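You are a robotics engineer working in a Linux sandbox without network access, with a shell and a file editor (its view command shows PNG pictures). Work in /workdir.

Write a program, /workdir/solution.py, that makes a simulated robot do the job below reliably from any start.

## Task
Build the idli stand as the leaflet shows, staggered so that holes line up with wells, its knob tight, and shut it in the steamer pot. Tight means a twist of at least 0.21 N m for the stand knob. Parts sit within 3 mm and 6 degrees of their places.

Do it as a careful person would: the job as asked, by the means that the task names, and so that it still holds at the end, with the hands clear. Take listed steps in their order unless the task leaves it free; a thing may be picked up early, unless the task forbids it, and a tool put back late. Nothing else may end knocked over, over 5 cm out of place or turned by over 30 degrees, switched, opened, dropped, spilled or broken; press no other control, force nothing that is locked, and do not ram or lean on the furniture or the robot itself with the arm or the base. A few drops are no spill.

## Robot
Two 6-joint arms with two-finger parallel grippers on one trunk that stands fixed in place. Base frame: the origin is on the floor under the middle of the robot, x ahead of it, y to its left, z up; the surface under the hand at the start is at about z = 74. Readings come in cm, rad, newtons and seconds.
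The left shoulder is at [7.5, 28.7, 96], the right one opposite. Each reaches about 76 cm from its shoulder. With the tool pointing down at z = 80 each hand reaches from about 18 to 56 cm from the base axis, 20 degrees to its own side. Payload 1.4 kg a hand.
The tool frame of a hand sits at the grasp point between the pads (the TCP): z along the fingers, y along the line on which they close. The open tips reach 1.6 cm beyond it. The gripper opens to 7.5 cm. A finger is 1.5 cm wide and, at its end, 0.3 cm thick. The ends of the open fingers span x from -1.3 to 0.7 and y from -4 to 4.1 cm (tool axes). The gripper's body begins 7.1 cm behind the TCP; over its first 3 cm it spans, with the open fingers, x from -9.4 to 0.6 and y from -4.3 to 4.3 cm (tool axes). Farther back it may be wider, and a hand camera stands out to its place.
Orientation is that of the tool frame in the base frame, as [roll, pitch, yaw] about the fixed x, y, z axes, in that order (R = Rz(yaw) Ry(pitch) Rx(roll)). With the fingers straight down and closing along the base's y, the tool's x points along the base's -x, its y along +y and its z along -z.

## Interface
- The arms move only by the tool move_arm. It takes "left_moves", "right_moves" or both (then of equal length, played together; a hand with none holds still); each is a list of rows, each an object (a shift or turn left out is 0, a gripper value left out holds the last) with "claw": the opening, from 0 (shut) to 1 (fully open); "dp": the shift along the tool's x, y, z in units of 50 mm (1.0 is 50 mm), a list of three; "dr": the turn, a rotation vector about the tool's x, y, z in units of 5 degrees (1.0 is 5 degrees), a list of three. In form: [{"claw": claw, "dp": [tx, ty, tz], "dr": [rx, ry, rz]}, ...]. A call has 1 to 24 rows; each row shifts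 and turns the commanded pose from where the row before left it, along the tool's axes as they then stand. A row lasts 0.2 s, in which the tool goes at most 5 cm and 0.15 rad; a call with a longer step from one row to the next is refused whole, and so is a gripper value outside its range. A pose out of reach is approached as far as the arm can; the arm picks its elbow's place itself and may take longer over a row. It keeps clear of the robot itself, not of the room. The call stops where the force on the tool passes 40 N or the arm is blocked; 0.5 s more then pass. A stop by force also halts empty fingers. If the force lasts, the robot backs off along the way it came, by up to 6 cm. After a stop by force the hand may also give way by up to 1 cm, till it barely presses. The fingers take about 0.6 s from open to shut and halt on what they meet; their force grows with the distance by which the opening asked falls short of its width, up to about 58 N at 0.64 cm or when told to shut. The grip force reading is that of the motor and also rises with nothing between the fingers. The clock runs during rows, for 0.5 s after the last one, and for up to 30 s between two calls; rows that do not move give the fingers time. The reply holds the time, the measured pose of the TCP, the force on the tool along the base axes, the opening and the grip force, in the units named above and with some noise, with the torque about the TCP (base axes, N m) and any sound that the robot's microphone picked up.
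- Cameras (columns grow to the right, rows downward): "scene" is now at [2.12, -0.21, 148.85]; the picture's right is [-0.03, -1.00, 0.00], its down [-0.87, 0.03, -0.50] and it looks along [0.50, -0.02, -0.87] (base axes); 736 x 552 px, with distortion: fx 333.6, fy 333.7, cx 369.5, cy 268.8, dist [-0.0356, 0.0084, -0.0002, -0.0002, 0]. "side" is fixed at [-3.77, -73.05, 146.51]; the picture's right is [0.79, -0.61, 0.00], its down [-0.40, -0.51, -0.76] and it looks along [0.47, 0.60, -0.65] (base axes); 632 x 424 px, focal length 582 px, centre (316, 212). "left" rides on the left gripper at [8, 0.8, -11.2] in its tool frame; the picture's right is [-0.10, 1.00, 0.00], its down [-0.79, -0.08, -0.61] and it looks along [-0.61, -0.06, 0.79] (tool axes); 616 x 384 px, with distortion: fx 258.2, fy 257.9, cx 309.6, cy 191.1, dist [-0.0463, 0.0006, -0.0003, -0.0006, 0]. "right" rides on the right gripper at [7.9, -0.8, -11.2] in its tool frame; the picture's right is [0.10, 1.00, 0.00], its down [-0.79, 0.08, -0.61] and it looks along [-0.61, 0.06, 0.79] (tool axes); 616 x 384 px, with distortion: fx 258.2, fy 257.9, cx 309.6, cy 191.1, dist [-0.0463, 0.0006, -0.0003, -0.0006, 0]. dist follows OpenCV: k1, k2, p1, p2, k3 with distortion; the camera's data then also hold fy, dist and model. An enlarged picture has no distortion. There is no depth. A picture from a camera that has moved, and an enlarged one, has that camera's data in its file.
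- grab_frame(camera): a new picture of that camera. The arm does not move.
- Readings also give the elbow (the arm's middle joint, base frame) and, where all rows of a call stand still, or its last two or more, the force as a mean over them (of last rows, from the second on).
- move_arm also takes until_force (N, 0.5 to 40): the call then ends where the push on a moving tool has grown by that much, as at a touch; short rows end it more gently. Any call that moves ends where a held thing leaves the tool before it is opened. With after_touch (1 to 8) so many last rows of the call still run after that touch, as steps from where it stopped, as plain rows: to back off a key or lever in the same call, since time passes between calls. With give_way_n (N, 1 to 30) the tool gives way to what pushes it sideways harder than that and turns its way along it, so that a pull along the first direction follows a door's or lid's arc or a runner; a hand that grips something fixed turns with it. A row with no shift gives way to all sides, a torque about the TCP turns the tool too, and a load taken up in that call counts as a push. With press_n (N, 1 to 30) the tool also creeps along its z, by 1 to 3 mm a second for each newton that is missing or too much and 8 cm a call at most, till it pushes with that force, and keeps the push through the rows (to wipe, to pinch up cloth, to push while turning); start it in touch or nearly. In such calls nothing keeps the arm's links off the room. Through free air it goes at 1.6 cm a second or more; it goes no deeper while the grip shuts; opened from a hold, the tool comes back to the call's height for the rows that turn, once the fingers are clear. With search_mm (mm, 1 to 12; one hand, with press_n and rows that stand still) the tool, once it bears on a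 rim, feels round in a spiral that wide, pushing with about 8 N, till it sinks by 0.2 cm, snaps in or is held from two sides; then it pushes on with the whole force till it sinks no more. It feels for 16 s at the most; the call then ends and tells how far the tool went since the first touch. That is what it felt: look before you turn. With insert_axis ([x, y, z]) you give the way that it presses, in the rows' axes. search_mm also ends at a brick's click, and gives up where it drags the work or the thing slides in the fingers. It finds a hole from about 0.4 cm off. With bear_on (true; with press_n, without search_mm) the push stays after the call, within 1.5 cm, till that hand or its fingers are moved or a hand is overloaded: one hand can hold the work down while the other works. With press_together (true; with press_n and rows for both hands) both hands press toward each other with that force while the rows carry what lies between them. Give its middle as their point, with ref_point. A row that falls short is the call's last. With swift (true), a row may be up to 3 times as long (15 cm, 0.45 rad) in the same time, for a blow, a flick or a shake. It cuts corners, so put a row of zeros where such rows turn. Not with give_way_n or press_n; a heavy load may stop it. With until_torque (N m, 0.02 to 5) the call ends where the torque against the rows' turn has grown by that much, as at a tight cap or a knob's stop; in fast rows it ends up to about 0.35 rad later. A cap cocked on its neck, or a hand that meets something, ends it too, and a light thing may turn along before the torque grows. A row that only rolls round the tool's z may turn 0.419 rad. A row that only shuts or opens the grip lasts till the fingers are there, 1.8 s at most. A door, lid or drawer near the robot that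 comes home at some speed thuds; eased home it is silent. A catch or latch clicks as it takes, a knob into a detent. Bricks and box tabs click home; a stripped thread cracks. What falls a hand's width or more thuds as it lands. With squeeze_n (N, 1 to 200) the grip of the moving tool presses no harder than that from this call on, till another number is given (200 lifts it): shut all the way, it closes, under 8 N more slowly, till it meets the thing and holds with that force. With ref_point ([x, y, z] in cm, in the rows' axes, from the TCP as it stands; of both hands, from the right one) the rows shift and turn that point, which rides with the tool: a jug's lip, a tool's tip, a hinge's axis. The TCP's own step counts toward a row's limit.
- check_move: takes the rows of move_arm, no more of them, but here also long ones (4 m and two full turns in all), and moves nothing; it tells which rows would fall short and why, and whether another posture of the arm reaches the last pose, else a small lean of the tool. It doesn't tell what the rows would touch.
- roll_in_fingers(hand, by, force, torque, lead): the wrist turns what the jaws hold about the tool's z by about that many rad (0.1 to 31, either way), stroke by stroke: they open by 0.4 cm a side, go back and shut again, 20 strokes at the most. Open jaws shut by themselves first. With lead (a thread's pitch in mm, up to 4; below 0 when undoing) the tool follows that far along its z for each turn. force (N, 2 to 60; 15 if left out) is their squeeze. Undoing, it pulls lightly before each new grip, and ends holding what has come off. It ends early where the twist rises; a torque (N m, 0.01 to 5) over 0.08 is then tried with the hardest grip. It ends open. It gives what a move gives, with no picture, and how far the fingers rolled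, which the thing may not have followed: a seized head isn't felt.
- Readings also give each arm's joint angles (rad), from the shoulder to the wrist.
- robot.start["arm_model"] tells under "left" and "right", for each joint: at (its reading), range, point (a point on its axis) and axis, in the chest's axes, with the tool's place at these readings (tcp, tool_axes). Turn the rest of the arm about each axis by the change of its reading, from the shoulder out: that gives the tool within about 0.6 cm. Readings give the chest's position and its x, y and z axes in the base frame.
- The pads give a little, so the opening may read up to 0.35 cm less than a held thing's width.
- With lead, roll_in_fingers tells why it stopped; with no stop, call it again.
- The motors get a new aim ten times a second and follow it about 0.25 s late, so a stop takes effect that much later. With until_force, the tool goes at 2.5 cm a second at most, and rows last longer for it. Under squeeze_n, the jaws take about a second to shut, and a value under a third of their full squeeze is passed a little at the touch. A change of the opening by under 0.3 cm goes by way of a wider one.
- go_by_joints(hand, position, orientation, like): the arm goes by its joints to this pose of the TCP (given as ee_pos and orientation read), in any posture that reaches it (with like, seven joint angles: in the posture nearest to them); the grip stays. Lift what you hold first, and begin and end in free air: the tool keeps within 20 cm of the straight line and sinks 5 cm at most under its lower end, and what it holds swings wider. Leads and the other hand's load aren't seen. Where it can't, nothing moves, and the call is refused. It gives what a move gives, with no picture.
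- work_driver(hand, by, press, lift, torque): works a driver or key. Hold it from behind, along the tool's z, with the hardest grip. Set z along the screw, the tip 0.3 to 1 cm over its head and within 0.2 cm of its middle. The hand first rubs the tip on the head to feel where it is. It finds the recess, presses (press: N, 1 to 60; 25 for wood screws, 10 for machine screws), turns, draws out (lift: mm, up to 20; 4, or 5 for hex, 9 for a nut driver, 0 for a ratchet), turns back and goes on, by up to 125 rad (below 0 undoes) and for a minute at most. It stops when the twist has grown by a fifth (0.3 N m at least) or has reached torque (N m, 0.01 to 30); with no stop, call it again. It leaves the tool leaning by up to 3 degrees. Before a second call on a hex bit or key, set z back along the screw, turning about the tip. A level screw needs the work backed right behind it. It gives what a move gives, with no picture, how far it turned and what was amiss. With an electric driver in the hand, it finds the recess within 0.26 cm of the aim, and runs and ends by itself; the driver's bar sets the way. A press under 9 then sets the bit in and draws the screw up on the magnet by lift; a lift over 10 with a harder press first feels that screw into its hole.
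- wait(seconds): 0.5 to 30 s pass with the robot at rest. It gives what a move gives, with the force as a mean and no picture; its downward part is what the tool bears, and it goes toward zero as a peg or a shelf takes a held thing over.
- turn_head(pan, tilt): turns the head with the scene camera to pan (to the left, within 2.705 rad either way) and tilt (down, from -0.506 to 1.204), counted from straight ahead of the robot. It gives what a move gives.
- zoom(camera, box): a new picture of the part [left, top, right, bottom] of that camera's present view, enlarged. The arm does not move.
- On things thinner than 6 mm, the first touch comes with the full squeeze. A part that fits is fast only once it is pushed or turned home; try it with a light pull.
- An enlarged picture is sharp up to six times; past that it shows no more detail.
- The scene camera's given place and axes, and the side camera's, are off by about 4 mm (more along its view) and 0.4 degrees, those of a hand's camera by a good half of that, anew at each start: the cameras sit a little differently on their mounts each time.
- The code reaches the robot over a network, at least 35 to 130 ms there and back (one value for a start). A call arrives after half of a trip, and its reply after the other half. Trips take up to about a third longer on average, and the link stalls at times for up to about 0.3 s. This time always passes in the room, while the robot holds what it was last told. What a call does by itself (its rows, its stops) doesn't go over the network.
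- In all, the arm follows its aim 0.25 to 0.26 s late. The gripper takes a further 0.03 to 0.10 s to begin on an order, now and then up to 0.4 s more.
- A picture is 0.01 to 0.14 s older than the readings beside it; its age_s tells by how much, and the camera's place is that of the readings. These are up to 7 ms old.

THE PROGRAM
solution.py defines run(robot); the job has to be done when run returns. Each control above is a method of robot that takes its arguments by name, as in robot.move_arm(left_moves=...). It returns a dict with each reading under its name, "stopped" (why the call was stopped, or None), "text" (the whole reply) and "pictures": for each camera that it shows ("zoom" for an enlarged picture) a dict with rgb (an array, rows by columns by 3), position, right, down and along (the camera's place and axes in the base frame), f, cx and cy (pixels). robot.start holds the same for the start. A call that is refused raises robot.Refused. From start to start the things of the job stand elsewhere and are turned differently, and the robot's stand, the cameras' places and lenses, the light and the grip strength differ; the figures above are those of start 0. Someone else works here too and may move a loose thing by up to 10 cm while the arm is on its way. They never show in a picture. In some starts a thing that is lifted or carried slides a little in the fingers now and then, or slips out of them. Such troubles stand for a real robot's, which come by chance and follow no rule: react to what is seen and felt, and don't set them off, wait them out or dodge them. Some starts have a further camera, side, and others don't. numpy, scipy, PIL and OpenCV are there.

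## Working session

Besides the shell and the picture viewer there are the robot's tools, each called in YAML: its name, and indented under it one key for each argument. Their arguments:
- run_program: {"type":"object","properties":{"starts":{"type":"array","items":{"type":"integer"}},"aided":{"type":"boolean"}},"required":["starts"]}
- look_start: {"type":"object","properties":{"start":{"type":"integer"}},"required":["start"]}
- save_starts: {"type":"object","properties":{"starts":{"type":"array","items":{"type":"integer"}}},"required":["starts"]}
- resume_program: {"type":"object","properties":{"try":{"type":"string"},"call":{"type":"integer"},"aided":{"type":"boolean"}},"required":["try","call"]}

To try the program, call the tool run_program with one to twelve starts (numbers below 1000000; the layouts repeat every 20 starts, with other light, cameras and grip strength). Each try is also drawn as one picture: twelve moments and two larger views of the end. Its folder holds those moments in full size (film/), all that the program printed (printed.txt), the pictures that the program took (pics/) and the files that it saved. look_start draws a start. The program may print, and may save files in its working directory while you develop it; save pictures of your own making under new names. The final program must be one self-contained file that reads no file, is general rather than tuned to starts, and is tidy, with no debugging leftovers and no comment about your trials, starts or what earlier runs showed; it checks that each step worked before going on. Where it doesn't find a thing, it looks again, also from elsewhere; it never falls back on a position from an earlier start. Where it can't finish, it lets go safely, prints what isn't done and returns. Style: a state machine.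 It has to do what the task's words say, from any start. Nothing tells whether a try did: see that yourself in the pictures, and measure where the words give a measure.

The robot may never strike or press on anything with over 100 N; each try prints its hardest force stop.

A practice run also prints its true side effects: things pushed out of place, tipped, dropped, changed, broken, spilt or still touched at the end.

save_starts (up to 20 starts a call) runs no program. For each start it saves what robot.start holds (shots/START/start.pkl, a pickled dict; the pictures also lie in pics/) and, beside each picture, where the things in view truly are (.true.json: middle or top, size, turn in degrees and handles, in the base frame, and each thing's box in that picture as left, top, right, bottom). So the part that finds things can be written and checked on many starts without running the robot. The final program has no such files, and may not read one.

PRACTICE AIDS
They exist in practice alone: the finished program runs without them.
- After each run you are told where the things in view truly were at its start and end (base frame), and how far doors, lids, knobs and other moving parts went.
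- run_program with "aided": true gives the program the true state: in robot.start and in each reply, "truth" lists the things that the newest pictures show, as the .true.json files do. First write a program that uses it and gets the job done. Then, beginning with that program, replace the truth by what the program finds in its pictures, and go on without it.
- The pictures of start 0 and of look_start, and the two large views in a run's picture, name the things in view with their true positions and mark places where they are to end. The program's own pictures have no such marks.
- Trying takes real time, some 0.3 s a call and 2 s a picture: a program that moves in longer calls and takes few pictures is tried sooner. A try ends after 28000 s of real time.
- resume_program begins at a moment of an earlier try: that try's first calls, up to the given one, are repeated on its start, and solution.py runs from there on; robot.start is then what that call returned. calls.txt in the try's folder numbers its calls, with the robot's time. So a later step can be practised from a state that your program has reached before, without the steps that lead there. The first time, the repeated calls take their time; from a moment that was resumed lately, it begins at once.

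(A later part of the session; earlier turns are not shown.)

```bash
cd /workdir && cat src/f_scene.py
```

```text
# ---------------------------------------------------------------- the scene

def spacer_at(view, guess, sigma):
    """A spacer near a guess, known by its bright ring, or None."""
    pose, share = SPACER.outline.fit(view, guess, sigma, 0.5)
    return Thing(SPACER, pose) if share > 0.65 and view.darkness(pose.p + 1.97 * UP, 1.1, 0.58) > 0.05 else None


def knob_at(view, guess, sigma):
    """The knob near a guess, known by its outline, its dark rim and the colourless gloss on its top, or None."""
    pose, share = KNOB.outline.fit(view, guess, sigma, 0.5)
    _, pixels, normals = KNOB.outline.in_picture(view, pose)
    outward = normals * np.sign(((pixels - pixels.mean(0)) * normals).sum(1))[:, None] * view.scale(pose.p)
    rim, ground = (view.sample((pixels + step * outward)[None])[0].mean(1) + 1 for step in (-0.25, 0.3))
    top = view.sample(view.project(np.vstack([pose.p + ring(r, 3.1) for r in (0.3, 0.6, 0.9)]))[None])[0] + 1
    rim, gloss = np.median(rim), np.percentile(top.mean(1), 90)
    dark, glossy = 1 - rim / max(gloss, np.percentile(ground, 80)), 1 - rim / gloss
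    return Thing(KNOB, pose) if share + dark + glossy / 2 - np.ptp(top.mean(0)) / top.mean() > 1.15 else None


class Scene:
    """What the head's camera finds on the table while the arms are out of its way.

    Before the camera has been levelled, heights are left loose.
    """

    def __init__(self, head, back=None):
        self.back, self.eye = back or 75.0, head.lens.pose.p
        self.sigma = deviations(0.4, 0.015, 0.002) if back else deviations(1.0, 1.0, 0.02)
        self.pot = self.lid = self.stand = self.top_plate = self.top_knob = self.knob = None
        self.plates, self.spacers, self.handles = [], [], []
        self.tiers, self.top_spacer, self.covered = 0, False, False
        self.gather(head, [(np.array([41, y, TABLE + 1]), radius)
                           for y, radius in [(0, 100), (-38, 25), (-4, 25), (30, 25)]])
        self.overviews = self.chart.views[:1]

    def gather(self, camera, balls):
        """Adds what is still missing from a camera's pictures of some balls, each a middle and a radius."""
        self.camera, self.views = camera, []
        self.chart = Chart([camera.look(*ball) for ball in balls])
        if not self.pot:
            self.find_pot()
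        self.find_plates()
        if not self.stand:
            self.find_stand()
        if not self.lid:
            self.find_lid()
        self.find_small_parts()

    def close(self, point, radius):
        """An enlarged picture of a ball about a point; one that is at hand will do."""
        for view in self.views:
            if view.inside(view.project(point), radius * view.scale(point)):
                return view
        self.views.append(self.camera.look(point, radius))
        return self.views[-1]

    def candidates(self, radii, heights, least, most):
        """The middles of level rings that show at any of the heights, the clearest first.

        Those that are hidden by a thing that has been found, or stand where it does, are passed
        over; only a plate may be in the pot.
        """
        shrink, apart = (1, 2) if max(radii) < 1 else (2, 2 + max(radii) / 3)
        peaks = [(score, foot + height * UP) for height in heights
                 for score, foot in self.chart.peaks(self.chart.rings(radii, height, shrink), height, least, apart)
                 if PLATFORM_FRONT < foot[0] < self.back and abs(foot[1]) < 70]

        def in_the_open(middle):
            others = [thing for thing in self.things if middle[2] < TABLE + 12 or thing.kind not in (POT, POT_HANDLE)]
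            return not Room(others, self.back).hides(middle + 0.1 * UP, self.chart.eye) and all(
                flat(middle - thing.p) > max(thing.kind.radius - 2, 1.5) for thing in others)

        middles = [middle for _, middle in sorted(peaks, key=lambda peak: -peak[0])[:80]]
        return itertools.islice(filter(in_the_open, middles), most)

    def find_pot(self):
        for middle in self.candidates([8.72, 9.07], [15.44], 0.3, 3):
            view = self.close(middle, 12.5)
            pose, share = POT.outline.fit(view, Pose(middle - 15.44 * UP), self.sigma, 0.6)
            cover = self.lid_at(middle + (LID_SEAT + 0.9 - 15.44) * UP)
            if cover:
                self.lid, self.covered = cover, True
            if cover or share > 0.45:
                self.pot = Thing(POT, pose)
                self.find_handles(view)
                return

    def find_handles(self, view):
        """Looks for the dark bar of the nearer handle; where none shows, one is assumed all round."""
        angles = bearing(view.pose.p - self.pot.p) + np.arange(-90, 90, 3) * DEG
        bar = np.array([[0, y, 0] for y in np.linspace(-1.5, 1.5, 7)])

        def contrast(angle):
            on, inside, outside = (view.grey(Pose(self.pot.p + 12.9 * UP, rot_z(angle)).apply(bar + [radius, 0, 0]))
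                                   for radius in (11.5, 10.3, 12.7))
            return np.mean(1 - (on + 5) / (np.minimum(inside, outside) + 5))

        best = max(angles, key=contrast)
        turns = [0, np.pi] if contrast(best) > 0.25 else np.arange(12) * np.pi / 6
        self.handles = [Thing(POT_HANDLE, Pose(self.pot.p + 9.8 * heading(best + turn + side)))
                        for turn in turns for side in (-0.2, 0.2)]

    def lid_at(self, middle):
        view = self.close(middle + 2 * UP, 11)
        pose, share = LID.outline.fit(view, Pose(middle - 0.9 * UP), np.maximum(self.sigma, deviations(0, 0.3, 0.04)), 0.8)
        return Thing(LID, pose) if share > 0.5 and view.darkness(pose.apply(7.0 * UP), 1.0, 3.0) > 0.4 else None

    def find_lid(self):
        for middle in self.candidates([9.05], [0.9], 0.35, 4):
            self.lid = self.lid_at(middle)
            if self.lid:
                return

    def find_plates(self):
        heights = np.r_[TRAY_FLOOR + WELL_DEPTH, plate_height(np.arange(TIERS) + 1)] + 0.1
        for middle in self.candidates([7.55], heights, 0.5, 8):
            view = self.close(middle, 8.5)
            pose, share = PLATE.outline.fit(view, Pose(middle - 0.1 * UP), deviations(1, 1, 0.03, 0.1), 0.6)
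            if share > 0.55:
                self.plates.append(Thing(PLATE, pose))

    def find_stand(self):
        """Finds the stand by its foot or by its top plate, and what else is on its rod."""
        for middle in self.candidates([5.41], [0.33], 0.6, 2):
            pose, share = STAND.outline.fit(self.close(middle + 7 * UP, 10), Pose(middle - 0.33 * UP), self.sigma, 0.6)
            if share > 0.6:
                self.stand = Thing(STAND, pose)
                break
        highest = max(self.plates, key=lambda plate: plate.p[2], default=None)
        if not self.stand and highest and highest.p[2] > TABLE + plate_height(1) - 1:
            self.plates.remove(highest)
            floor = TABLE + POT_FLOOR * bool(self.pot and flat(highest.p - self.pot.p) < 3)
            self.tiers = int(np.clip(round((highest.p[2] - floor - plate_height(0)) / TIER), 1, TIERS))
            sight = highest.p - self.chart.eye
            middle = highest.p + sight * (floor + plate_height(self.tiers) - highest.p[2]) / sight[2]
            self.top_plate, self.stand = highest, Thing(STAND, Pose([middle[0], middle[1], floor]))
        if not self.stand:
            return
        seat = self.stand.p + (COLLAR_TOP + self.tiers * TIER) * UP
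        view = self.close(seat + 2 * UP, 4)
        if self.tiers < TIERS:
            sleeve, bare = (outline.fit(view, Pose(seat), deviations(0.05, 0.03, 0.002), 0.1)[1]
                            for outline in (THREADED_SPACER, BARE_SEAT))
            self.top_spacer = sleeve > bare
        else:
            self.top_knob = knob_at(view, Pose(seat + THREAD_LENGTH / 2 * UP), deviations(0.05, 0.4, 0.002))

    def find_small_parts(self):
        def leads(radii, height, least):
            for middle in self.candidates(radii, [height], least, 8):
                yield self.close(middle, 3.5), Pose(middle + (TRAY_FLOOR / 2 - height) * UP), deviations(0.4, 0.02, 0.002)

        wanted = TIERS - self.tiers - self.top_spacer - len(self.spacers)
        for spacer in itertools.islice(filter(None, itertools.starmap(spacer_at, leads([0.77, 0.39], 1.9, 0.5))),
                                       max(wanted, 0)):
            self.spacers.append(spacer)
        if not (self.knob or self.top_knob):
            self.knob = next(filter(None, itertools.starmap(knob_at, leads([1.45], 2.9, 0.4))), None)

    @property
    def things(self):
        single = [self.pot, self.lid, self.stand, self.top_plate, self.top_knob, self.knob]
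        return [thing for thing in single if thing] + self.plates + self.spacers + self.handles

    @property
    def potted(self):
        return bool(self.stand and self.pot and flat(self.stand.p - self.pot.p) < 3)

    @property
    def small_parts(self):
        return self.spacers + ([self.knob] if self.knob else [])

    @property
    def lacks_small_parts(self):
        return len(self.spacers) + self.tiers + self.top_spacer < TIERS or not (self.knob or self.top_knob)

    @property
    def stack(self):
        """The stand and what is on it."""
        return [thing for thing in (self.stand, self.top_plate, self.top_knob) if thing]

    @property
    def built_stand(self):
        return Thing(BUILT_STAND, Pose(self.stand.p + KNOB_SEAT * UP, rot_z(self.top_plate.pose.yaw)))

    def room(self, without=(), added=()):
        return Room([thing for thing in self.things if thing not in without] + list(added), self.back)

    def levelling(self):
        """The correction of the head's pose that lays the plates, the stand and the pot level at their heights."""
        marks = [(plate, TABLE + TRAY_FLOOR + WELL_DEPTH, 0.06, 0.3 * DEG) for plate in self.plates]
        marks += [(self.stand, TABLE, 0.12, 1.0), (self.pot, TABLE, 0.08, 1.0)]

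        def correction(x):
            return Pose(self.eye + x[2] * UP, from_rotvec([x[0], x[1], 0])) @ Pose(-self.eye)

        def misfit(x):
            poses = [correction(x) @ thing.pose for thing, _, _, _ in marks]
            return np.concatenate([x[:2] / (0.5 * DEG)] + [
                np.r_[(pose.p[2] - height) / noise, pose.R[:2, 2] / wobble]
                for pose, (_, height, noise, wobble) in zip(poses, marks)])

        return correction(least_squares(misfit, np.zeros(3), loss="soft_l1").x)

    def handy_spots(self, thing, others, arms, sliding=False):
        """Where on the bare table a thing would be out of the way, in sight and in reach, the best first.

        For sliding, the straight way there has to be bare as well.
        """
        kind, small = thing.kind, thing.kind in (SPACER, KNOB)
        footprint = kind.hull[kind.hull[:, 2].argmin()]
        seeds = [one.p + ring(one.kind.radius + 2.5, 0, 36) for one in (self.stand, self.lid, thing) if one]
        bare = np.any([Chart([view]).bare_table(seeds, 2.0 if small else 10.0) for view in self.overviews], axis=0)
        places = Chart.CORNER + (2 * np.moveaxis(np.indices(bare.shape), 0, -1) + 0.5) * Chart.CELL
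        if not small:
            bare |= flat(places - thing.p[:2]) < kind.radius + 2
        bare &= (places[..., 0] < self.back) & (places[..., 0] > PLATFORM_FRONT)
        space = cv2.distanceTransform(bare.astype(np.uint8), cv2.DIST_L2, 5)[::5, ::5] * 2 * Chart.CELL
        roomy = space > flat(footprint) + (1.5 if small else 0.2)
        spots, space = np.c_[places[::5, ::5][roomy], np.full(roomy.sum(), TABLE - footprint[2])], space[roomy]

        def spread(kind):
            return PLATE_RADIUS if kind is STAND else kind.radius

        moved = flat(spots - thing.p)
        reaches = np.array([flat(spots - arm.base) for arm in arms])
        beyond = (reaches.max(0) if kind is STAND else reaches.min(0)) - (43 if kind is BUILT_STAND else 52)
        cost = (0.1 * moved + np.maximum(28 - spots[:, 0], 0) + 0.5 * np.maximum(beyond, 0)
                + np.maximum(flat(footprint) + 2.5 - space, 0))
        for other in others:
            gap = flat(spots - other.p) - spread(kind) - spread(other.kind)
            wish = 5.0 if small or other.kind in (SPACER, KNOB) else 2.5
            cost += np.where(gap < 1.0, np.inf, 2 * np.maximum(wish - gap, 0))
        if small and self.stand:
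            tower = Room([Thing(PLATE, Pose(self.stand.p + ROD_TOP * UP))], self.back)
            cost += [10 * tower.hides(spot, self.eye) for spot in spots]
        if sliding and np.isfinite(cost).any():
            free = cKDTree(spots[np.isfinite(cost)])
            for share in (0.25, 0.5, 0.75):
                cost[free.query(thing.p + share * (spots - thing.p))[0] > 0.9] = np.inf
        cost[moved < (10 if kind is LID else 3)] = np.inf
        return [spots[k] for k in np.argsort(cost)[:30:4] if cost[k] < np.inf]
```

```bash
cd /workdir && sed -n 1,340p src/g_job.py
```

```text
# ---------------------------------------------------------------- the job

PRESS = 24.0  # N on the knob, so that the stand's foot holds on the table
FREE_TWIST, TIGHT_TWIST, MOST_TWIST = 0.22, 0.37, 0.47  # N m as read, of which the joints' friction takes about 0.11
MOST_SETBACKS, MOST_PICKS = 7, 40
AIMS = np.array([[-0.06, 0, 0], [-0.35, 0, 0], [0.25, 0, 0], [-0.1, 0.25, 0], [-0.1, -0.25, 0]])  # beside the rod
NEAR_RIM = {STAND: Outline(0.08, [(5.41, 0.33, 0, 0, 70), (5.51, 0, 0, 0, 70)]),
            PLATE: Outline(0.08, [(7.554, 0.1, 0.09, 0, 60)]),
            POT: Outline(0.1, [(8.895, 15.44, 0.174, 0, 60), (8.895, 15.44, -0.174, 0, 60)])}


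class Job:
    """The state machine. Each state is a method that does one step and returns the next state.

    begin -> calibrate -> look -> decide -> pick -> a delivery -> look ...
    The deliveries are thread, restagger, draw_near, put_in_pot, cover and set_aside. With the knob on
    the rod, decide leads to reach_knob -> screw ... -> tighten; with nothing to take, to search; with
    the pot shut, to finish.
    A Trouble in any state leads to recover, and from there to look or to give_up.
    """

    def __init__(self, robot):
        self.robot, self.head = robot, Head(robot)
        self.arms = [Arm(robot, side) for side in ("left", "right")]
        self.uncalibrated = list(self.arms)
        self.scene = self.back = None
        self.plan = self.delivery = self.taken = self.stagger = self.stroke = None
        self.tight = self.potted = self.lid_moved = self.searched = False
        self.setbacks = self.picks = self.drawings = self.pressings = self.centrings = 0
        self.turns = 0.0
        self.dice = np.random.default_rng(0)

    # Getting ready.

    def begin(self):
        """Clears the head's view, levels its camera and finds how far back the work surface is free."""
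        for arm in self.arms:
            self.park(arm)
        self.robot.turn_head(pan=-0.05 + (0, 0.2, -0.2)[self.setbacks % 3], tilt=1.05)
        self.head, self.uncalibrated = Head(self.robot), list(self.arms)
        self.head.look()
        scene = Scene(self.head)
        if len(scene.plates) < 3 or not scene.stand or not scene.pot:
            raise Trouble("the plates, the stand and the pot are not all to be seen")
        self.head.correct(scene.levelling())
        self.back = max([plate.p[0] + 9 for plate in scene.plates] + [scene.pot.p[0] + 12])
        self.scene = Scene(self.head, self.back)
        return self.calibrate

    def calibrate(self):
        """Finds an arm's errors from where its camera sees the plates' holes in several postures."""
        arm, sightings = self.uncalibrated[0], []
        marks = np.vstack([plate.pose.apply(HOLES) for plate in self.scene.plates])
        for pose, middle in calibration_views(arm, self.scene):
            self.travel(arm, pose)
            view = arm.look(middle, 12)
            pivot = Pose(view.pose.p)
            moved, used = fit_spots(view, view.dark_spots(middle), pivot, pivot.local(marks),
                                    deviations(2, 2, 0.1, 0.1), 0.22 * view.focal[0], np.arange(-4, 5) * 2.5 * DEG)
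            if used.sum() >= 18:
                sightings.append((arm.reading, pivot @ moved.inverse() @ view.pose))
                arm.calibrate(sightings)
        self.park(arm)
        if len(sightings) < 4 or (arm.calibrate(sightings) < 4).sum() < 4:
            raise Trouble(f"the {arm.side} hand's camera doesn't agree with the head's")
        self.uncalibrated.remove(arm)
        return self.calibrate if self.uncalibrated else self.look

    # Finding out what is next.

    def look(self):
        for arm in self.arms:
            self.park(arm)
        before, self.scene = self.scene, Scene(self.head, self.back)
        # The table's first picture is kept, since a load hides some of it and the stack is mirrored in it.
        self.scene.overviews = before.overviews[:1] + self.scene.overviews
        return self.decide

    def decide(self):
        scene = self.scene
        if self.carrier:
            return self.delivery if self.setbacks < 3 else self.set_aside
        if scene.covered and self.potted and scene.lid.pose.lean < 1.2 * DEG:
            return self.finish
        if scene.top_knob and not self.tight:
            far = min(flat(scene.stand.p - arm.base) for arm in self.arms) > 47.5 and self.drawings < 2
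            return self.pick if far and self.prepare(*self.drawing()) else self.reach_knob
        if scene.lacks_small_parts and not self.tight and not self.searched:
            return self.pick if scene.lid and not self.lid_moved and self.prepare(*self.clearing(scene.lid)) else self.search
        return self.pick if any(self.prepare(*errand) for errand in self.errands()) else self.search

    def prepare(self, things, goal, delivery):
        self.plan, self.delivery = self.choose_grasp(things, goal), delivery
        return bool(self.plan)

    def errands(self):
        """What to take next, where to and how; after that, what would make way for it."""
        scene = self.scene
        if scene.covered:
            yield ([scene.lid], self.lid_goal(), self.cover) if self.potted else self.clearing(scene.lid)
        elif not scene.stand or not scene.pot:
            return
        elif self.tight and scene.top_plate:
            off_centre = flat(scene.stand.p - scene.pot.p)
            self.potted = off_centre < (0.18 if self.centrings < 3 else 0.3 if self.centrings < 5 else 1.2)
            if not self.potted:
                yield [scene.built_stand], self.pot_goal(), self.put_in_pot
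                if scene.top_knob and not scene.potted and self.drawings < 4:
                    yield self.drawing()
            elif scene.lid:
                yield [scene.lid], self.lid_goal(), self.cover
                yield self.clearing(scene.lid)
        elif self.stagger_error() > 3 * DEG:
            yield [scene.top_plate], self.stagger_goal(), self.restagger
        elif scene.top_spacer:
            self.stagger = None
            for part in scene.small_parts:
                if self.shaded(part, scene.tiers + 1):
                    yield self.clearing(part)
            yield scene.plates, self.rod_goal(PLATE), self.thread
            if scene.plates:
                yield self.clearing(scene.stand)
        else:
            self.stagger = None
            kind = SPACER if scene.tiers < TIERS else KNOB
            parts = [part for part in scene.small_parts if part.kind is kind and not (
                scene.lid and flat(part.p - scene.lid.p) < LID.radius + kind.radius + 0.3)]
            yield [part for part in parts if self.shaded(part, TIERS)], self.rod_goal(kind), self.thread
            yield parts, self.rod_goal(kind), self.thread
            for part in parts:
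                yield self.clearing(part)
            if any(flat(part.p - scene.stand.p) < 14 for part in parts):
                yield self.clearing(scene.stand)
            if scene.lid and not self.lid_moved:
                yield self.clearing(scene.lid)

    def clearing(self, thing):
        return [thing], self.aside_goal(thing), self.set_aside

    def drawing(self):
        return [self.scene.top_knob], self.near_goal(), self.draw_near

    def stagger_error(self):
        """How far the plate last put on is turned from its place; 0 where the stand has been moved since."""
        if not self.stagger:
            return 0.0
        top = self.scene.top_plate
        if not top or np.linalg.norm(top.p - self.stagger.p) > 1.5:
            return 0.0
        return abs(wrap(top.pose.yaw - self.stagger.yaw, PLATE_PERIOD))

    def shaded(self, part, tiers):
        """Whether a small part would be out of sight or hard to take with so many plates on the stand."""
        if flat(part.p - self.scene.stand.p) > 24:
            return False
        room = self.scene.room([part], [Thing(PLATE, Pose(self.scene.stand.p + plate_height(tiers) * UP))])
        return any(room.hides(point, self.scene.eye) for point in part.p + ring(1.2, 1.0, 4)) or not any(
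            cost < 3 for cost, _, _ in grasps(part, self.arms, room))

    def search(self):
        """Looks over the table with the hands' cameras for what the head doesn't see."""
        scene, known, self.searched = self.scene, len(self.scene.things), True
        for arm in self.arms[::-1]:
            for pose in lookouts(arm, scene.room()):
                self.travel(arm, pose)
                ahead = np.r_[(pose.p + 10 * (pose.R[:, 2] - pose.R[:, 0]))[:2], TABLE]
                scene.gather(arm, [(ahead, 100)] + [(ahead + side * pose.R[:, 1], 13) for side in (-13, 13)])
                if len(scene.things) > known:
                    self.park(arm)
                    return self.decide
            self.park(arm)
        self.setbacks += 2
        raise Trouble("the next part can't be found or reached")

    # Where things go.

    def rim_marks(self, thing):
        return thing.pose.apply(NEAR_RIM[thing.kind].seen_from(thing.pose.local(self.scene.eye))[0][::4])

    def rod_goal(self, kind):
        scene = self.scene
        if not scene.stand:
            return Goal(scene.room(), [], 0)
        room, rod_top = scene.room([scene.stand]), scene.stand.p[2] + ROD_TOP
        seat = scene.stand.p + (COLLAR_TOP + scene.tiers * TIER) * UP
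        if kind is SPACER:
            return Goal(room, [seat], rod_top + 2.2 - seat[2], rod_top=rod_top)
        if kind is KNOB:
            return Goal(room, [seat + THREAD_LENGTH * UP], rod_top + 1.6 - seat[2], twist=-60 * DEG)
        crowded = any(flat(thing.p - seat) < PLATE_RADIUS + thing.kind.radius + 0.5
                      for thing in scene.things if thing not in scene.stack + scene.small_parts)
        seat = seat + SPACER_HEIGHT * UP
        over = np.r_[seat[:2], rod_top + WELL_DEPTH + 2.2]
        yaws = scene.top_plate and scene.top_plate.pose.yaw + STAGGER + PLATE_PERIOD * np.arange(3)
        marks = np.vstack([over + ring(5.5, 0, 16), self.rim_marks(scene.top_plate or scene.stand)])
        return Goal(room, [] if crowded else [seat], over[2] - seat[2], yaws, rod_top, marks=marks, eye=scene.eye)

    def stagger_goal(self):
        top = self.scene.top_plate
        yaw = top.pose.yaw + wrap(self.stagger.yaw - top.pose.yaw, PLATE_PERIOD)
        return Goal(self.scene.room(self.scene.stack), [top.p], 0.5, [yaw])

    def near_goal(self):
        """Places to which the stand can slide, handy for the arm that serves the pot."""
        scene = self.scene
        others = [thing for thing in scene.things if thing not in scene.stack]
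        arm = min(self.arms, key=lambda arm: flat((scene.pot or scene.stand).p - arm.base))
        spots = scene.handy_spots(scene.built_stand, others, [arm], sliding=True)
        return Goal(scene.room(scene.stack), [np.r_[spot[:2], scene.top_knob.p[2]] for spot in spots], HOVER)

    def pot_goal(self):
        pot = self.scene.pot
        if not pot:
            return Goal(self.scene.room(), [], 0)
        point, rise = pot.p + (POT_FLOOR + KNOB_SEAT) * UP, POT_RIM - POT_FLOOR + 2.2
        marks = np.vstack([point + ring(5.5, z - HUB_HEIGHT) for z in (0, rise)] + [self.rim_marks(pot)])
        return Goal(self.scene.room(self.scene.stack), [point], rise, marks=marks, eye=self.scene.eye)

    def lid_goal(self):
        pot = self.scene.pot
        if not pot:
            return Goal(self.scene.room(), [], 0)
        point, rise = pot.p + LID_SEAT * UP, 6.0
        marks = np.vstack([point + ring(9.0, rise, 16), self.rim_marks(pot)])
        return Goal(self.scene.room([self.scene.lid] + self.scene.stack), [point], rise, marks=marks, eye=self.scene.eye)

    def aside_goal(self, thing, or_back=False):
        """Bare places on the table, the handiest first; a plate only goes back to where it lay."""
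        scene, kind = self.scene, thing.kind
        own = scene.stack if kind in (STAND, BUILT_STAND) else [thing]
        others = [other for other in scene.things if other not in own]
        spots = [] if kind is PLATE else scene.handy_spots(thing, others, self.arms)
        vacant = all(flat(other.p - thing.p) > other.kind.radius + kind.radius - 1.5 for other in others)
        if or_back and (vacant or self.setbacks > MOST_SETBACKS):
            spots.append(thing.p)
        return Goal(scene.room(own), spots, HOVER)

    # Taking things.

    def choose_grasp(self, things, goal):
        """The thing, arm, grasp and way there that suit both the taking and the goal best, or None."""
        scene, options, placings = self.scene, [], {}
        for thing in things if goal.points else []:
            own = scene.stack if thing.kind is BUILT_STAND or thing in scene.stack else [thing]
            rod_top = scene.stand.p[2] + ROD_TOP if thing is scene.top_plate else 0.0
            options += [(cost + self.dice.uniform(0, self.setbacks), thing, arm, grasp)
                        for cost, arm, grasp in grasps(thing, self.arms, scene.room(own), rod_top)]
        ranked = []
        for cost, thing, arm, grasp in sorted(options, key=lambda option: option[0]):
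            load = Thing(thing.kind, grasp.inverse() @ thing.pose)
            key = (arm, round(load.pose.R[0, 2], 2)) if goal.yaws is None else len(ranked)
            if key not in placings:
                placings[key] = goal.best(arm, load)[0]
            ranked.append((cost + placings[key], thing, arm, grasp, load))
        for cost, thing, arm, grasp, load in sorted(ranked, key=lambda option: option[0])[:20]:
            if cost < np.inf:
                hover, over = grasp.shifted(HOVER * UP), goal.best(arm, load)[1]
                path = scene.room().route(arm, arm.goal, hover, hand_balls(thing.kind.opening))
                onward = flat(over.p - thing.p) < 1.5 or self.haul(arm, load, thing, hover, over @ load.pose.inverse())
                if path and onward and arm.allows(path + [grasp]):
                    return thing, arm, grasp, path
        return None

    def pick(self):
        thing, arm, grasp, path = self.plan
        kind = thing.kind
        self.picks += 1
        arm.trim = np.zeros(6)
        arm.follow(path, kind.opening)
        arm.settle(0.3, 1)
        seen = self.sight(arm, thing)
        grasp = grasp.shifted(seen.apply(kind.grip * UP) - thing.pose.apply(kind.grip * UP))
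        arm.way_out = grasp.p[2] + HOVER
        if thing is self.scene.top_plate:
            arm.way_out = max(arm.way_out, self.scene.stand.p[2] + ROD_TOP + 2)
        arm.sink(grasp, (1.0, 0))
        arm.settle(0.15, 2)
        self.close_on(arm, kind, kind.squeeze)
        arm.load, self.taken = Thing(kind, arm.pose.inverse() @ seen), Thing(kind, seen)
        arm.bear(kind.weight + (kind is STAND) * self.scene.tiers * PLATE.weight)
        if kind is LID and self.delivery == self.set_aside:
            self.lid_moved = True
            return self.look
        return self.delivery

    def sight(self, arm, thing):
        """Where a hand's camera sees a thing that should be close before it."""
        kind = thing.kind
        view = arm.look(thing.pose.apply(kind.grip * UP), 9 if kind is PLATE else 3.3)
        sigma = deviations(0.5, 0.3, 0.01, 0.1) if kind is PLATE else deviations(0.3, 0.2, 0.002)
        pose, share = kind.handle.fit(view, thing.pose, sigma, 1.2)
        if share < 0.4:
            raise Trouble(f"the {kind.name} is not where it was")
        return pose

    def close_on(self, arm, kind, squeeze):
        arm.grip(0, squeeze_n=squeeze)
        if not max(kind.width - 0.5, 0.15) < arm.opening < kind.width + 0.2:
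            raise Trouble(f"the fingers have not closed on the {kind.name}")

    @property
    def carrier(self):
        return next((arm for arm in self.arms if arm.load), None)

    # Getting about.

    def withdraw(self, arm):
        """Lifts the hand clear, and its load out of the pot; an empty one leans as much more as its reach needs."""
        rise, pot = (arm.way_out or 0.0) - arm.goal.p[2], self.scene and self.scene.pot
        if arm.load and pot and flat(arm.load_pose.p - pot.p) < POT.radius:
            rise = max(rise, pot.p[2] + POT_RIM + 2 - arm.load_pose.apply(arm.load.kind.hull)[:, 2].min())
        if rise > 0.2:
            raised = arm.goal.shifted(rise * UP)
            ends = (raised @ Pose(np.zeros(3), rot_y(-lean * DEG)) for lean in (0, 8, 16, 24))
            arm.slide(next((end for end in ends if arm.load or arm.margin(end) > 0.08), raised), 6 if arm.load else 12)
            if not arm.load and arm.lag[2] > 1.8:
                raise Trouble(f"something hangs on the {arm.side} hand")
        arm.way_out = None

    def haul(self, arm, load, taken, start, end):
        """A way for an arm with a load, which is no longer where it was taken, or None."""
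        gone = [thing for thing in self.scene.things if thing.kind is not POT and flat(thing.p - taken.p) < 1]
        return self.scene.room(gone).route(arm, start, end, hand_balls(load.kind.width),
                                           load.pose.apply(load.kind.hull), 13)

    def route(self, arm, end, opening):
        if arm.load:
            return self.haul(arm, arm.load, self.taken, arm.goal, end)
        room = self.scene.room() if self.scene else Room([], 75.0)
        return room.route(arm, arm.goal, end, hand_balls(opening or arm.opening))

    def travel(self, arm, *ends, opening=None):
        """Goes to the first of some poses to which there is a way."""
        self.withdraw(arm)
        path = next(filter(None, (self.route(arm, end, opening) for end in ends if arm.margin(end) > 0.05)), None)
        if not path:
            raise Trouble(f"there is no way for the {arm.side} arm")
        arm.trim = np.zeros(6)
        arm.follow(path, opening)
```

```bash
cd /workdir && sed -n 341,670p src/g_job.py
```

```text
    def park(self, arm):
        """Takes an arm out of the head's view; a load stays upright and over the table."""
        if arm.parked:
            return
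        side = np.sign(arm.base[1])
        if arm.load:
            tilt = stance(arm, arm.goal)[4]
            height = max(97, TABLE + 12 - (arm.load.pose.apply(arm.load.kind.hull) @ arm.goal.R[2]).min())
            self.travel(arm, *[pose_at(arm, reach, side * 40 * DEG, height, 0, tilt) for reach in (29, 34, 40, 46, 52)])
        else:
            self.travel(arm, Pose([20, side * 52, 100], hand_axes(side * 50 * DEG, 20 * DEG)))
        if arm.adrift and not arm.load:
            arm.realign()
        arm.parked = True

    def carry(self, arm, goal):
        """Brings the load over its goal; returns the pose in which it is to be let go, or None."""
        _, over, end = goal.best(arm, arm.load)
        if end and flat(arm.load_pose.p - end.p) > 1.5:
            self.travel(arm, arm.tip_for(over))
            arm.settle(0.3, 2)
        if end:
            arm.way_out = arm.tip_for(over).p[2]
        return end

    def bring(self, arm, pose, within=0.07, speed=6.0):
        arm.slide(arm.tip_for(pose), speed)
        arm.settle(within)

    def let_go(self, arm, opening):
        with contextlib.suppress(Trouble):
            arm.bear(0.0)
        arm.release(opening)
        self.withdraw(arm)

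    # Watching a load.

    def track(self, arm, view):
        """Learns from a picture how the load sits in the fingers; tells whether it was seen."""
        kind = arm.load.kind
        outline = {LID: LID.outline, BUILT_STAND: PLATE.outline}.get(kind, kind.handle)
        offset = Pose(-HUB_HEIGHT * UP * (kind is BUILT_STAND))

        def fit(sigma):
            pose, share = outline.fit(view, arm.load_pose @ offset, sigma, 1.1)
            return pose @ offset.inverse(), share

        firm = fit(deviations(0.25, 0.15, 0.01 if kind is BUILT_STAND else 0.004, 0.1))
        slid = fit(deviations(0.5, 0.5, 0.15, 0.1))
        pose, share = slid if slid[1] > firm[1] + 0.13 else firm
        if share > 0.3:
            arm.load.pose = arm.pose.inverse() @ pose
        return share > 0.3

    def confirm(self, arm, view, thing):
        """Makes sure by its near rim, as far as the arm leaves it in sight, that a thing has not been moved."""
        in_sight = share_in_sight(arm, arm.pose, hand_balls(arm.opening), self.rim_marks(thing), self.scene.eye)
        pose, share = NEAR_RIM[thing.kind].fit(view, thing.pose, deviations(0.2, 0.01, 0.002), 0.4)
        if in_sight > 0.3 and (share < 0.5 * in_sight or flat(pose.p - thing.p) > 0.4):
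            raise Trouble(f"the {'pot' if thing.kind is POT else 'stand'} is not where it was")

    def find_rod(self, arm):
        """The rod's tip, as the camera sees it that also watches the load over it.

        A hand's camera tells its distance poorly, so that is averaged with where the head saw the stand.
        """
        scene, kind = self.scene, arm.load.kind
        known = scene.stand.p + ROD_TOP * UP
        if kind is PLATE:
            below = scene.top_plate or scene.stand
            view = self.head.look((arm.load_pose.p + below.p) / 2, 13)
            self.confirm(arm, view, below)
            self.track(arm, view)
            return known
        view = arm.look(known - 1.1 * UP, 2.4)
        stand, share = (ROD_IN_HUB if kind is KNOB else ROD).fit(view, scene.stand.pose, deviations(0.5, 0.5, 0.002), 1.0)
        if share < (0.3 if kind is KNOB else 0.4):
            raise Trouble("the stand is not where it was")
        if not self.track(arm, arm.look(arm.load_pose.apply(kind.grip * UP), kind.grip + 1.2)):
            raise Trouble(f"the {kind.name} sits badly in the fingers")
        tip = stand.apply(ROD_TOP * UP)
        sight = (tip - view.pose.p) / np.linalg.norm(tip - view.pose.p)
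        return tip + sight * ((known - tip) @ sight) / 2

    def steer(self, arm, pose, within):
        """Brings the load to a pose over the pot, by what the head sees of both."""
        pot = self.scene.pot
        for _ in range(4):
            view = self.head.look((arm.load_pose.p + pot.p + POT_RIM * UP) / 2, 11 + 0.25 * (pose.p[2] - pot.p[2] - 14))
            if pose.p[2] > pot.p[2] + POT_RIM + 2:
                self.confirm(arm, view, pot)
            self.track(arm, view)
            foot = arm.load.kind.hull[:, 2].min() * UP
            if max(flat(arm.load_pose.apply(point) - pose.apply(point)) for point in (foot, 0 * UP)) < within:
                return
            self.bring(arm, pose, 0.6 * within, 4)

    # The deliveries.

    def thread(self):
        """Lowers a spacer, a plate or the knob onto the rod; where it catches on the tip, it tries beside."""
        arm = self.carrier
        kind, goal = arm.load.kind, self.rod_goal(arm.load.kind)
        end = self.carry(arm, goal)
        if not end:
            return self.set_aside
        self.stagger = Pose(goal.points[0], end.R) if kind is PLATE and self.scene.tiers else None
        ahead = rot_z(bearing(arm.goal.R[:, 1]) - np.pi / 2)
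        for offset in AIMS:
            at_tip = Pose(self.find_rod(arm) + ahead @ offset, end.R)
            if self.slip_on(arm, at_tip):
                break
            arm.slide(arm.goal.shifted((arm.way_out - arm.goal.p[2]) * UP), 6)
        else:
            raise Trouble(f"the {kind.name} doesn't go onto the rod")
        if kind is KNOB:
            arm.bear(-3.0)
            arm.load, self.turns = None, 0.0
            arm.turn_about(at_tip.p, goal.twist)
        else:
            depth = self.scene.stand.p[2] + ROD_TOP - (goal.best(arm, arm.load)[2] or end).p[2]
            arm.slide(arm.tip_for(at_tip.shifted((0.1 - depth) * UP)), 5)
            if arm.lag[2] < -1.2 or flat(arm.lag) > 0.8:
                raise Trouble(f"the {kind.name} sticks on the rod")
        self.let_go(arm, kind.opening)
        self.setbacks = 0
        return self.look

    def slip_on(self, arm, at_tip):
        """Lowers the load over the rod's tip in steps too short to slide it off; tells whether it went freely."""
        def went(depth):
            offset = arm.load_pose.p - at_tip.p
            return offset[2] < 0.4 - depth and flat(offset) < 0.6

        arm.sink(arm.tip_for(at_tip), (1.2, 0.55, -0.8))
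        if went(0.8) and arm.load.kind is not KNOB:
            arm.slide(arm.goal.shifted(-0.7 * UP), 4)
            return went(1.3)
        return went(0.8)

    def restagger(self):
        arm = self.carrier
        error = wrap(self.stagger.yaw - arm.load_pose.yaw, PLATE_PERIOD)
        axis, arm.load = arm.load_pose.p, None
        arm.turn_about(axis, error, 4 * DEG)
        self.let_go(arm, PLATE.opening)
        return self.look

    def draw_near(self):
        """Slides the stand over the table by its knob, with a light push that keeps a loose knob on the rod."""
        arm = self.carrier
        end, knob = self.near_goal().best(arm, arm.load)[2], arm.load_pose
        self.drawings += 1
        tip, arm.load = arm.tip_for(Pose(np.r_[(end or knob).p[:2], knob.p[2]], (end or knob).R)), None
        arm.bear(-2.0)
        arm.slide(tip, 3)
        self.let_go(arm, KNOB.opening)
        return self.look

    def put_in_pot(self):
        arm = self.carrier
        end = self.carry(arm, self.pot_goal())
        if not end:
            return self.set_aside
        if arm.load_pose.p[2] > end.p[2] + POT_RIM:
            self.steer(arm, Pose(np.r_[end.p[:2], arm.load_pose.p[2]], end.R), 0.3)
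            for height in (12, 6):
                self.bring(arm, end.shifted(height * UP), 0.2)
        else:
            end = Pose(end.p, rot_z(arm.load_pose.yaw))
        self.bring(arm, end.shifted(0.5 * UP), 0.1, 4)
        self.steer(arm, end.shifted(0.5 * UP), 0.08)
        arm.slide(arm.goal.shifted(-0.5 * UP), 1.5)
        self.centrings += 1
        arm.way_out = arm.goal.p[2] + HOVER + 1
        self.let_go(arm, BUILT_STAND.opening)
        self.setbacks = 0
        return self.look

    def cover(self):
        """Sets the lid on the pot and works it in under a light push."""
        arm = self.carrier
        end = self.carry(arm, self.lid_goal())
        if not end:
            return self.set_aside
        if arm.load_pose.p[2] < end.p[2] + 3:
            end = Pose(end.p, rot_z(arm.load_pose.yaw))
        self.bring(arm, end.shifted(4.5 * UP), 0.15)
        self.steer(arm, end.shifted(4.5 * UP), 0.3)
        self.bring(arm, end.shifted(1.5 * UP), 0.08, 4)
        self.steer(arm, end.shifted(1.5 * UP), 0.08)
        arm.slide(arm.goal.shifted(-1.5 * UP), 2)
        arm.bear(-1.5)
        middle = arm.goal
        turns = np.linspace(0, 2, 22)
        arm.follow([middle.shifted(0.55 * np.sin(np.pi * turn / 2) * heading(2 * np.pi * turn)) for turn in turns])
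        self.let_go(arm, LID.opening)
        self.setbacks = 0
        return self.look

    def set_aside(self):
        arm = self.carrier
        end = self.carry(arm, self.aside_goal(self.taken, or_back=True))
        if not end:
            raise Trouble(f"there is no place for the {arm.load.kind.name}")
        self.bring(arm, end.shifted(0.7 * UP), 0.15)
        arm.slide(arm.goal.shifted(-0.8 * UP), 2)
        self.let_go(arm, arm.load.kind.opening)
        return self.look

    # The knob.

    def reach_knob(self):
        """Chooses a stroke, brings the open hand down round the knob and grips it."""
        stroke = self.stroke = Stroke.best(self.arms, self.scene)
        if not stroke:
            raise Trouble("no hand can turn the knob")
        arm = stroke.arm
        self.travel(arm, stroke.grasp(0.5).shifted(HOVER * UP), opening=stroke.OPENING)
        arm.settle(0.3, 1)
        seen = self.sight(arm, stroke.plate)
        stroke.plate.pose = Pose(seen.p, rot_z(seen.yaw))
        arm.way_out = arm.goal.p[2]
        arm.slide(stroke.grasp(0.5), 5)
        self.take_knob()
        return self.screw

    def take_knob(self):
        """Swings the open hand back round the knob and grips; tells how far the top plate has turned since."""
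        stroke = self.stroke
        arm, plate = stroke.arm, stroke.plate
        back = wrap(bearing(stroke.grasp().R[:, 1]) - bearing(arm.goal.R[:, 1]) - 2.5) + 2.5
        arm.turn_about(plate.p, back)
        seen = self.sight(arm, plate)
        if flat(seen.p - plate.p) > 1.1:
            raise Trouble("the stand is not where it was")
        turned, plate.pose = wrap(seen.yaw - plate.pose.yaw, PLATE_PERIOD), Pose(plate.p, rot_z(seen.yaw))
        arm.goal = stroke.grasp()
        arm.settle(0.25, 2)
        self.close_on(arm, KNOB, KNOB.squeeze)
        return abs(turned)

    def screw(self):
        """Turns the knob down by one stroke; once it is seated, the stand turns with it."""
        stroke = self.stroke
        arm = stroke.arm
        arm.weight = -3.0
        arm.turn_about(stroke.plate.p, -stroke.angle, until_torque=0.5)
        blocked = arm.stopped
        self.turns += stroke.angle / (2 * np.pi)
        arm.release(stroke.OPENING)
        return self.tighten if self.take_knob() > 20 * DEG or blocked or self.turns > 7.5 else self.screw

    def tighten(self):
        """Presses the stand onto the table, so that it can't turn along, and twists the knob tight."""
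        stroke = self.stroke
        arm, enough = stroke.arm, TIGHT_TWIST - 0.02 * min(self.pressings, 2)
        self.close_on(arm, KNOB, BUILT_STAND.squeeze)
        arm.bear(-min(PRESS + 3 * self.pressings, arm.most_press(arm.goal), 30))
        twists = np.zeros(0)
        for _ in range(int(min(stroke.angle, 100 * DEG) / (8 * DEG))):
            arm.turn_about(stroke.plate.p, -8 * DEG, 4 * DEG)
            twists = np.append(twists, arm.torque[2])
            if twists[-1] > MOST_TWIST or (twists > enough).sum() > 2 or flat(arm.lag) > 1.5:
                break
        self.tight = twists[-1] > MOST_TWIST or (twists > enough).sum() > 1
        arm.bear(0.0)
        arm.release(stroke.OPENING)
        if self.tight:
            self.withdraw(arm)
            self.setbacks = 0
            return self.look
        self.setbacks += 1
        if self.setbacks > MOST_SETBACKS:
            raise Trouble("the knob doesn't get tight")
        self.take_knob()
        if twists.max() < FREE_TWIST:
            self.turns = min(self.turns, 6.0)
            return self.screw
        self.pressings += 1
        return self.tighten

    # Endings.

    def recover(self, trouble):
        """Frees the hands from where they are, keeping hold of a load, and looks again."""
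        print(f"Looking again: {trouble}.")
        self.setbacks += 1
        for arm in self.arms:
            if not arm.load and not arm.parked:
                with contextlib.suppress(Trouble, self.robot.Refused):
                    self.let_go(arm, np.clip(arm.opening + 1.5, KNOB.opening, FULL_OPENING))
        if self.setbacks > MOST_SETBACKS:
            return self.give_up
        return self.begin if self.uncalibrated else self.look

    def give_up(self):
        with contextlib.suppress(Trouble, self.robot.Refused):
            if self.carrier:
                self.set_aside()
        for arm in self.arms:
            with contextlib.suppress(Trouble, self.robot.Refused):
                self.park(arm)
        steps = [("stacking the spacers and plates", self.tight or self.scene and self.scene.tiers == TIERS),
                 ("tightening the knob", self.tight), ("setting the stand in the pot", self.potted),
                 ("shutting the pot", False), ("putting down what a hand holds", not self.carrier)]
        print("Not done: " + ", ".join(step for step, done in steps if not done) + ".")

    def finish(self):
        print("The stand is built, its knob is tight and it is shut in the pot.")


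def run(robot):
    job = Job(robot)
    state = job.begin
    while state:
        try:
            state = job.give_up() if job.picks > MOST_PICKS else state()
        except (Trouble, robot.Refused) as trouble:
            state = job.recover(trouble)
```

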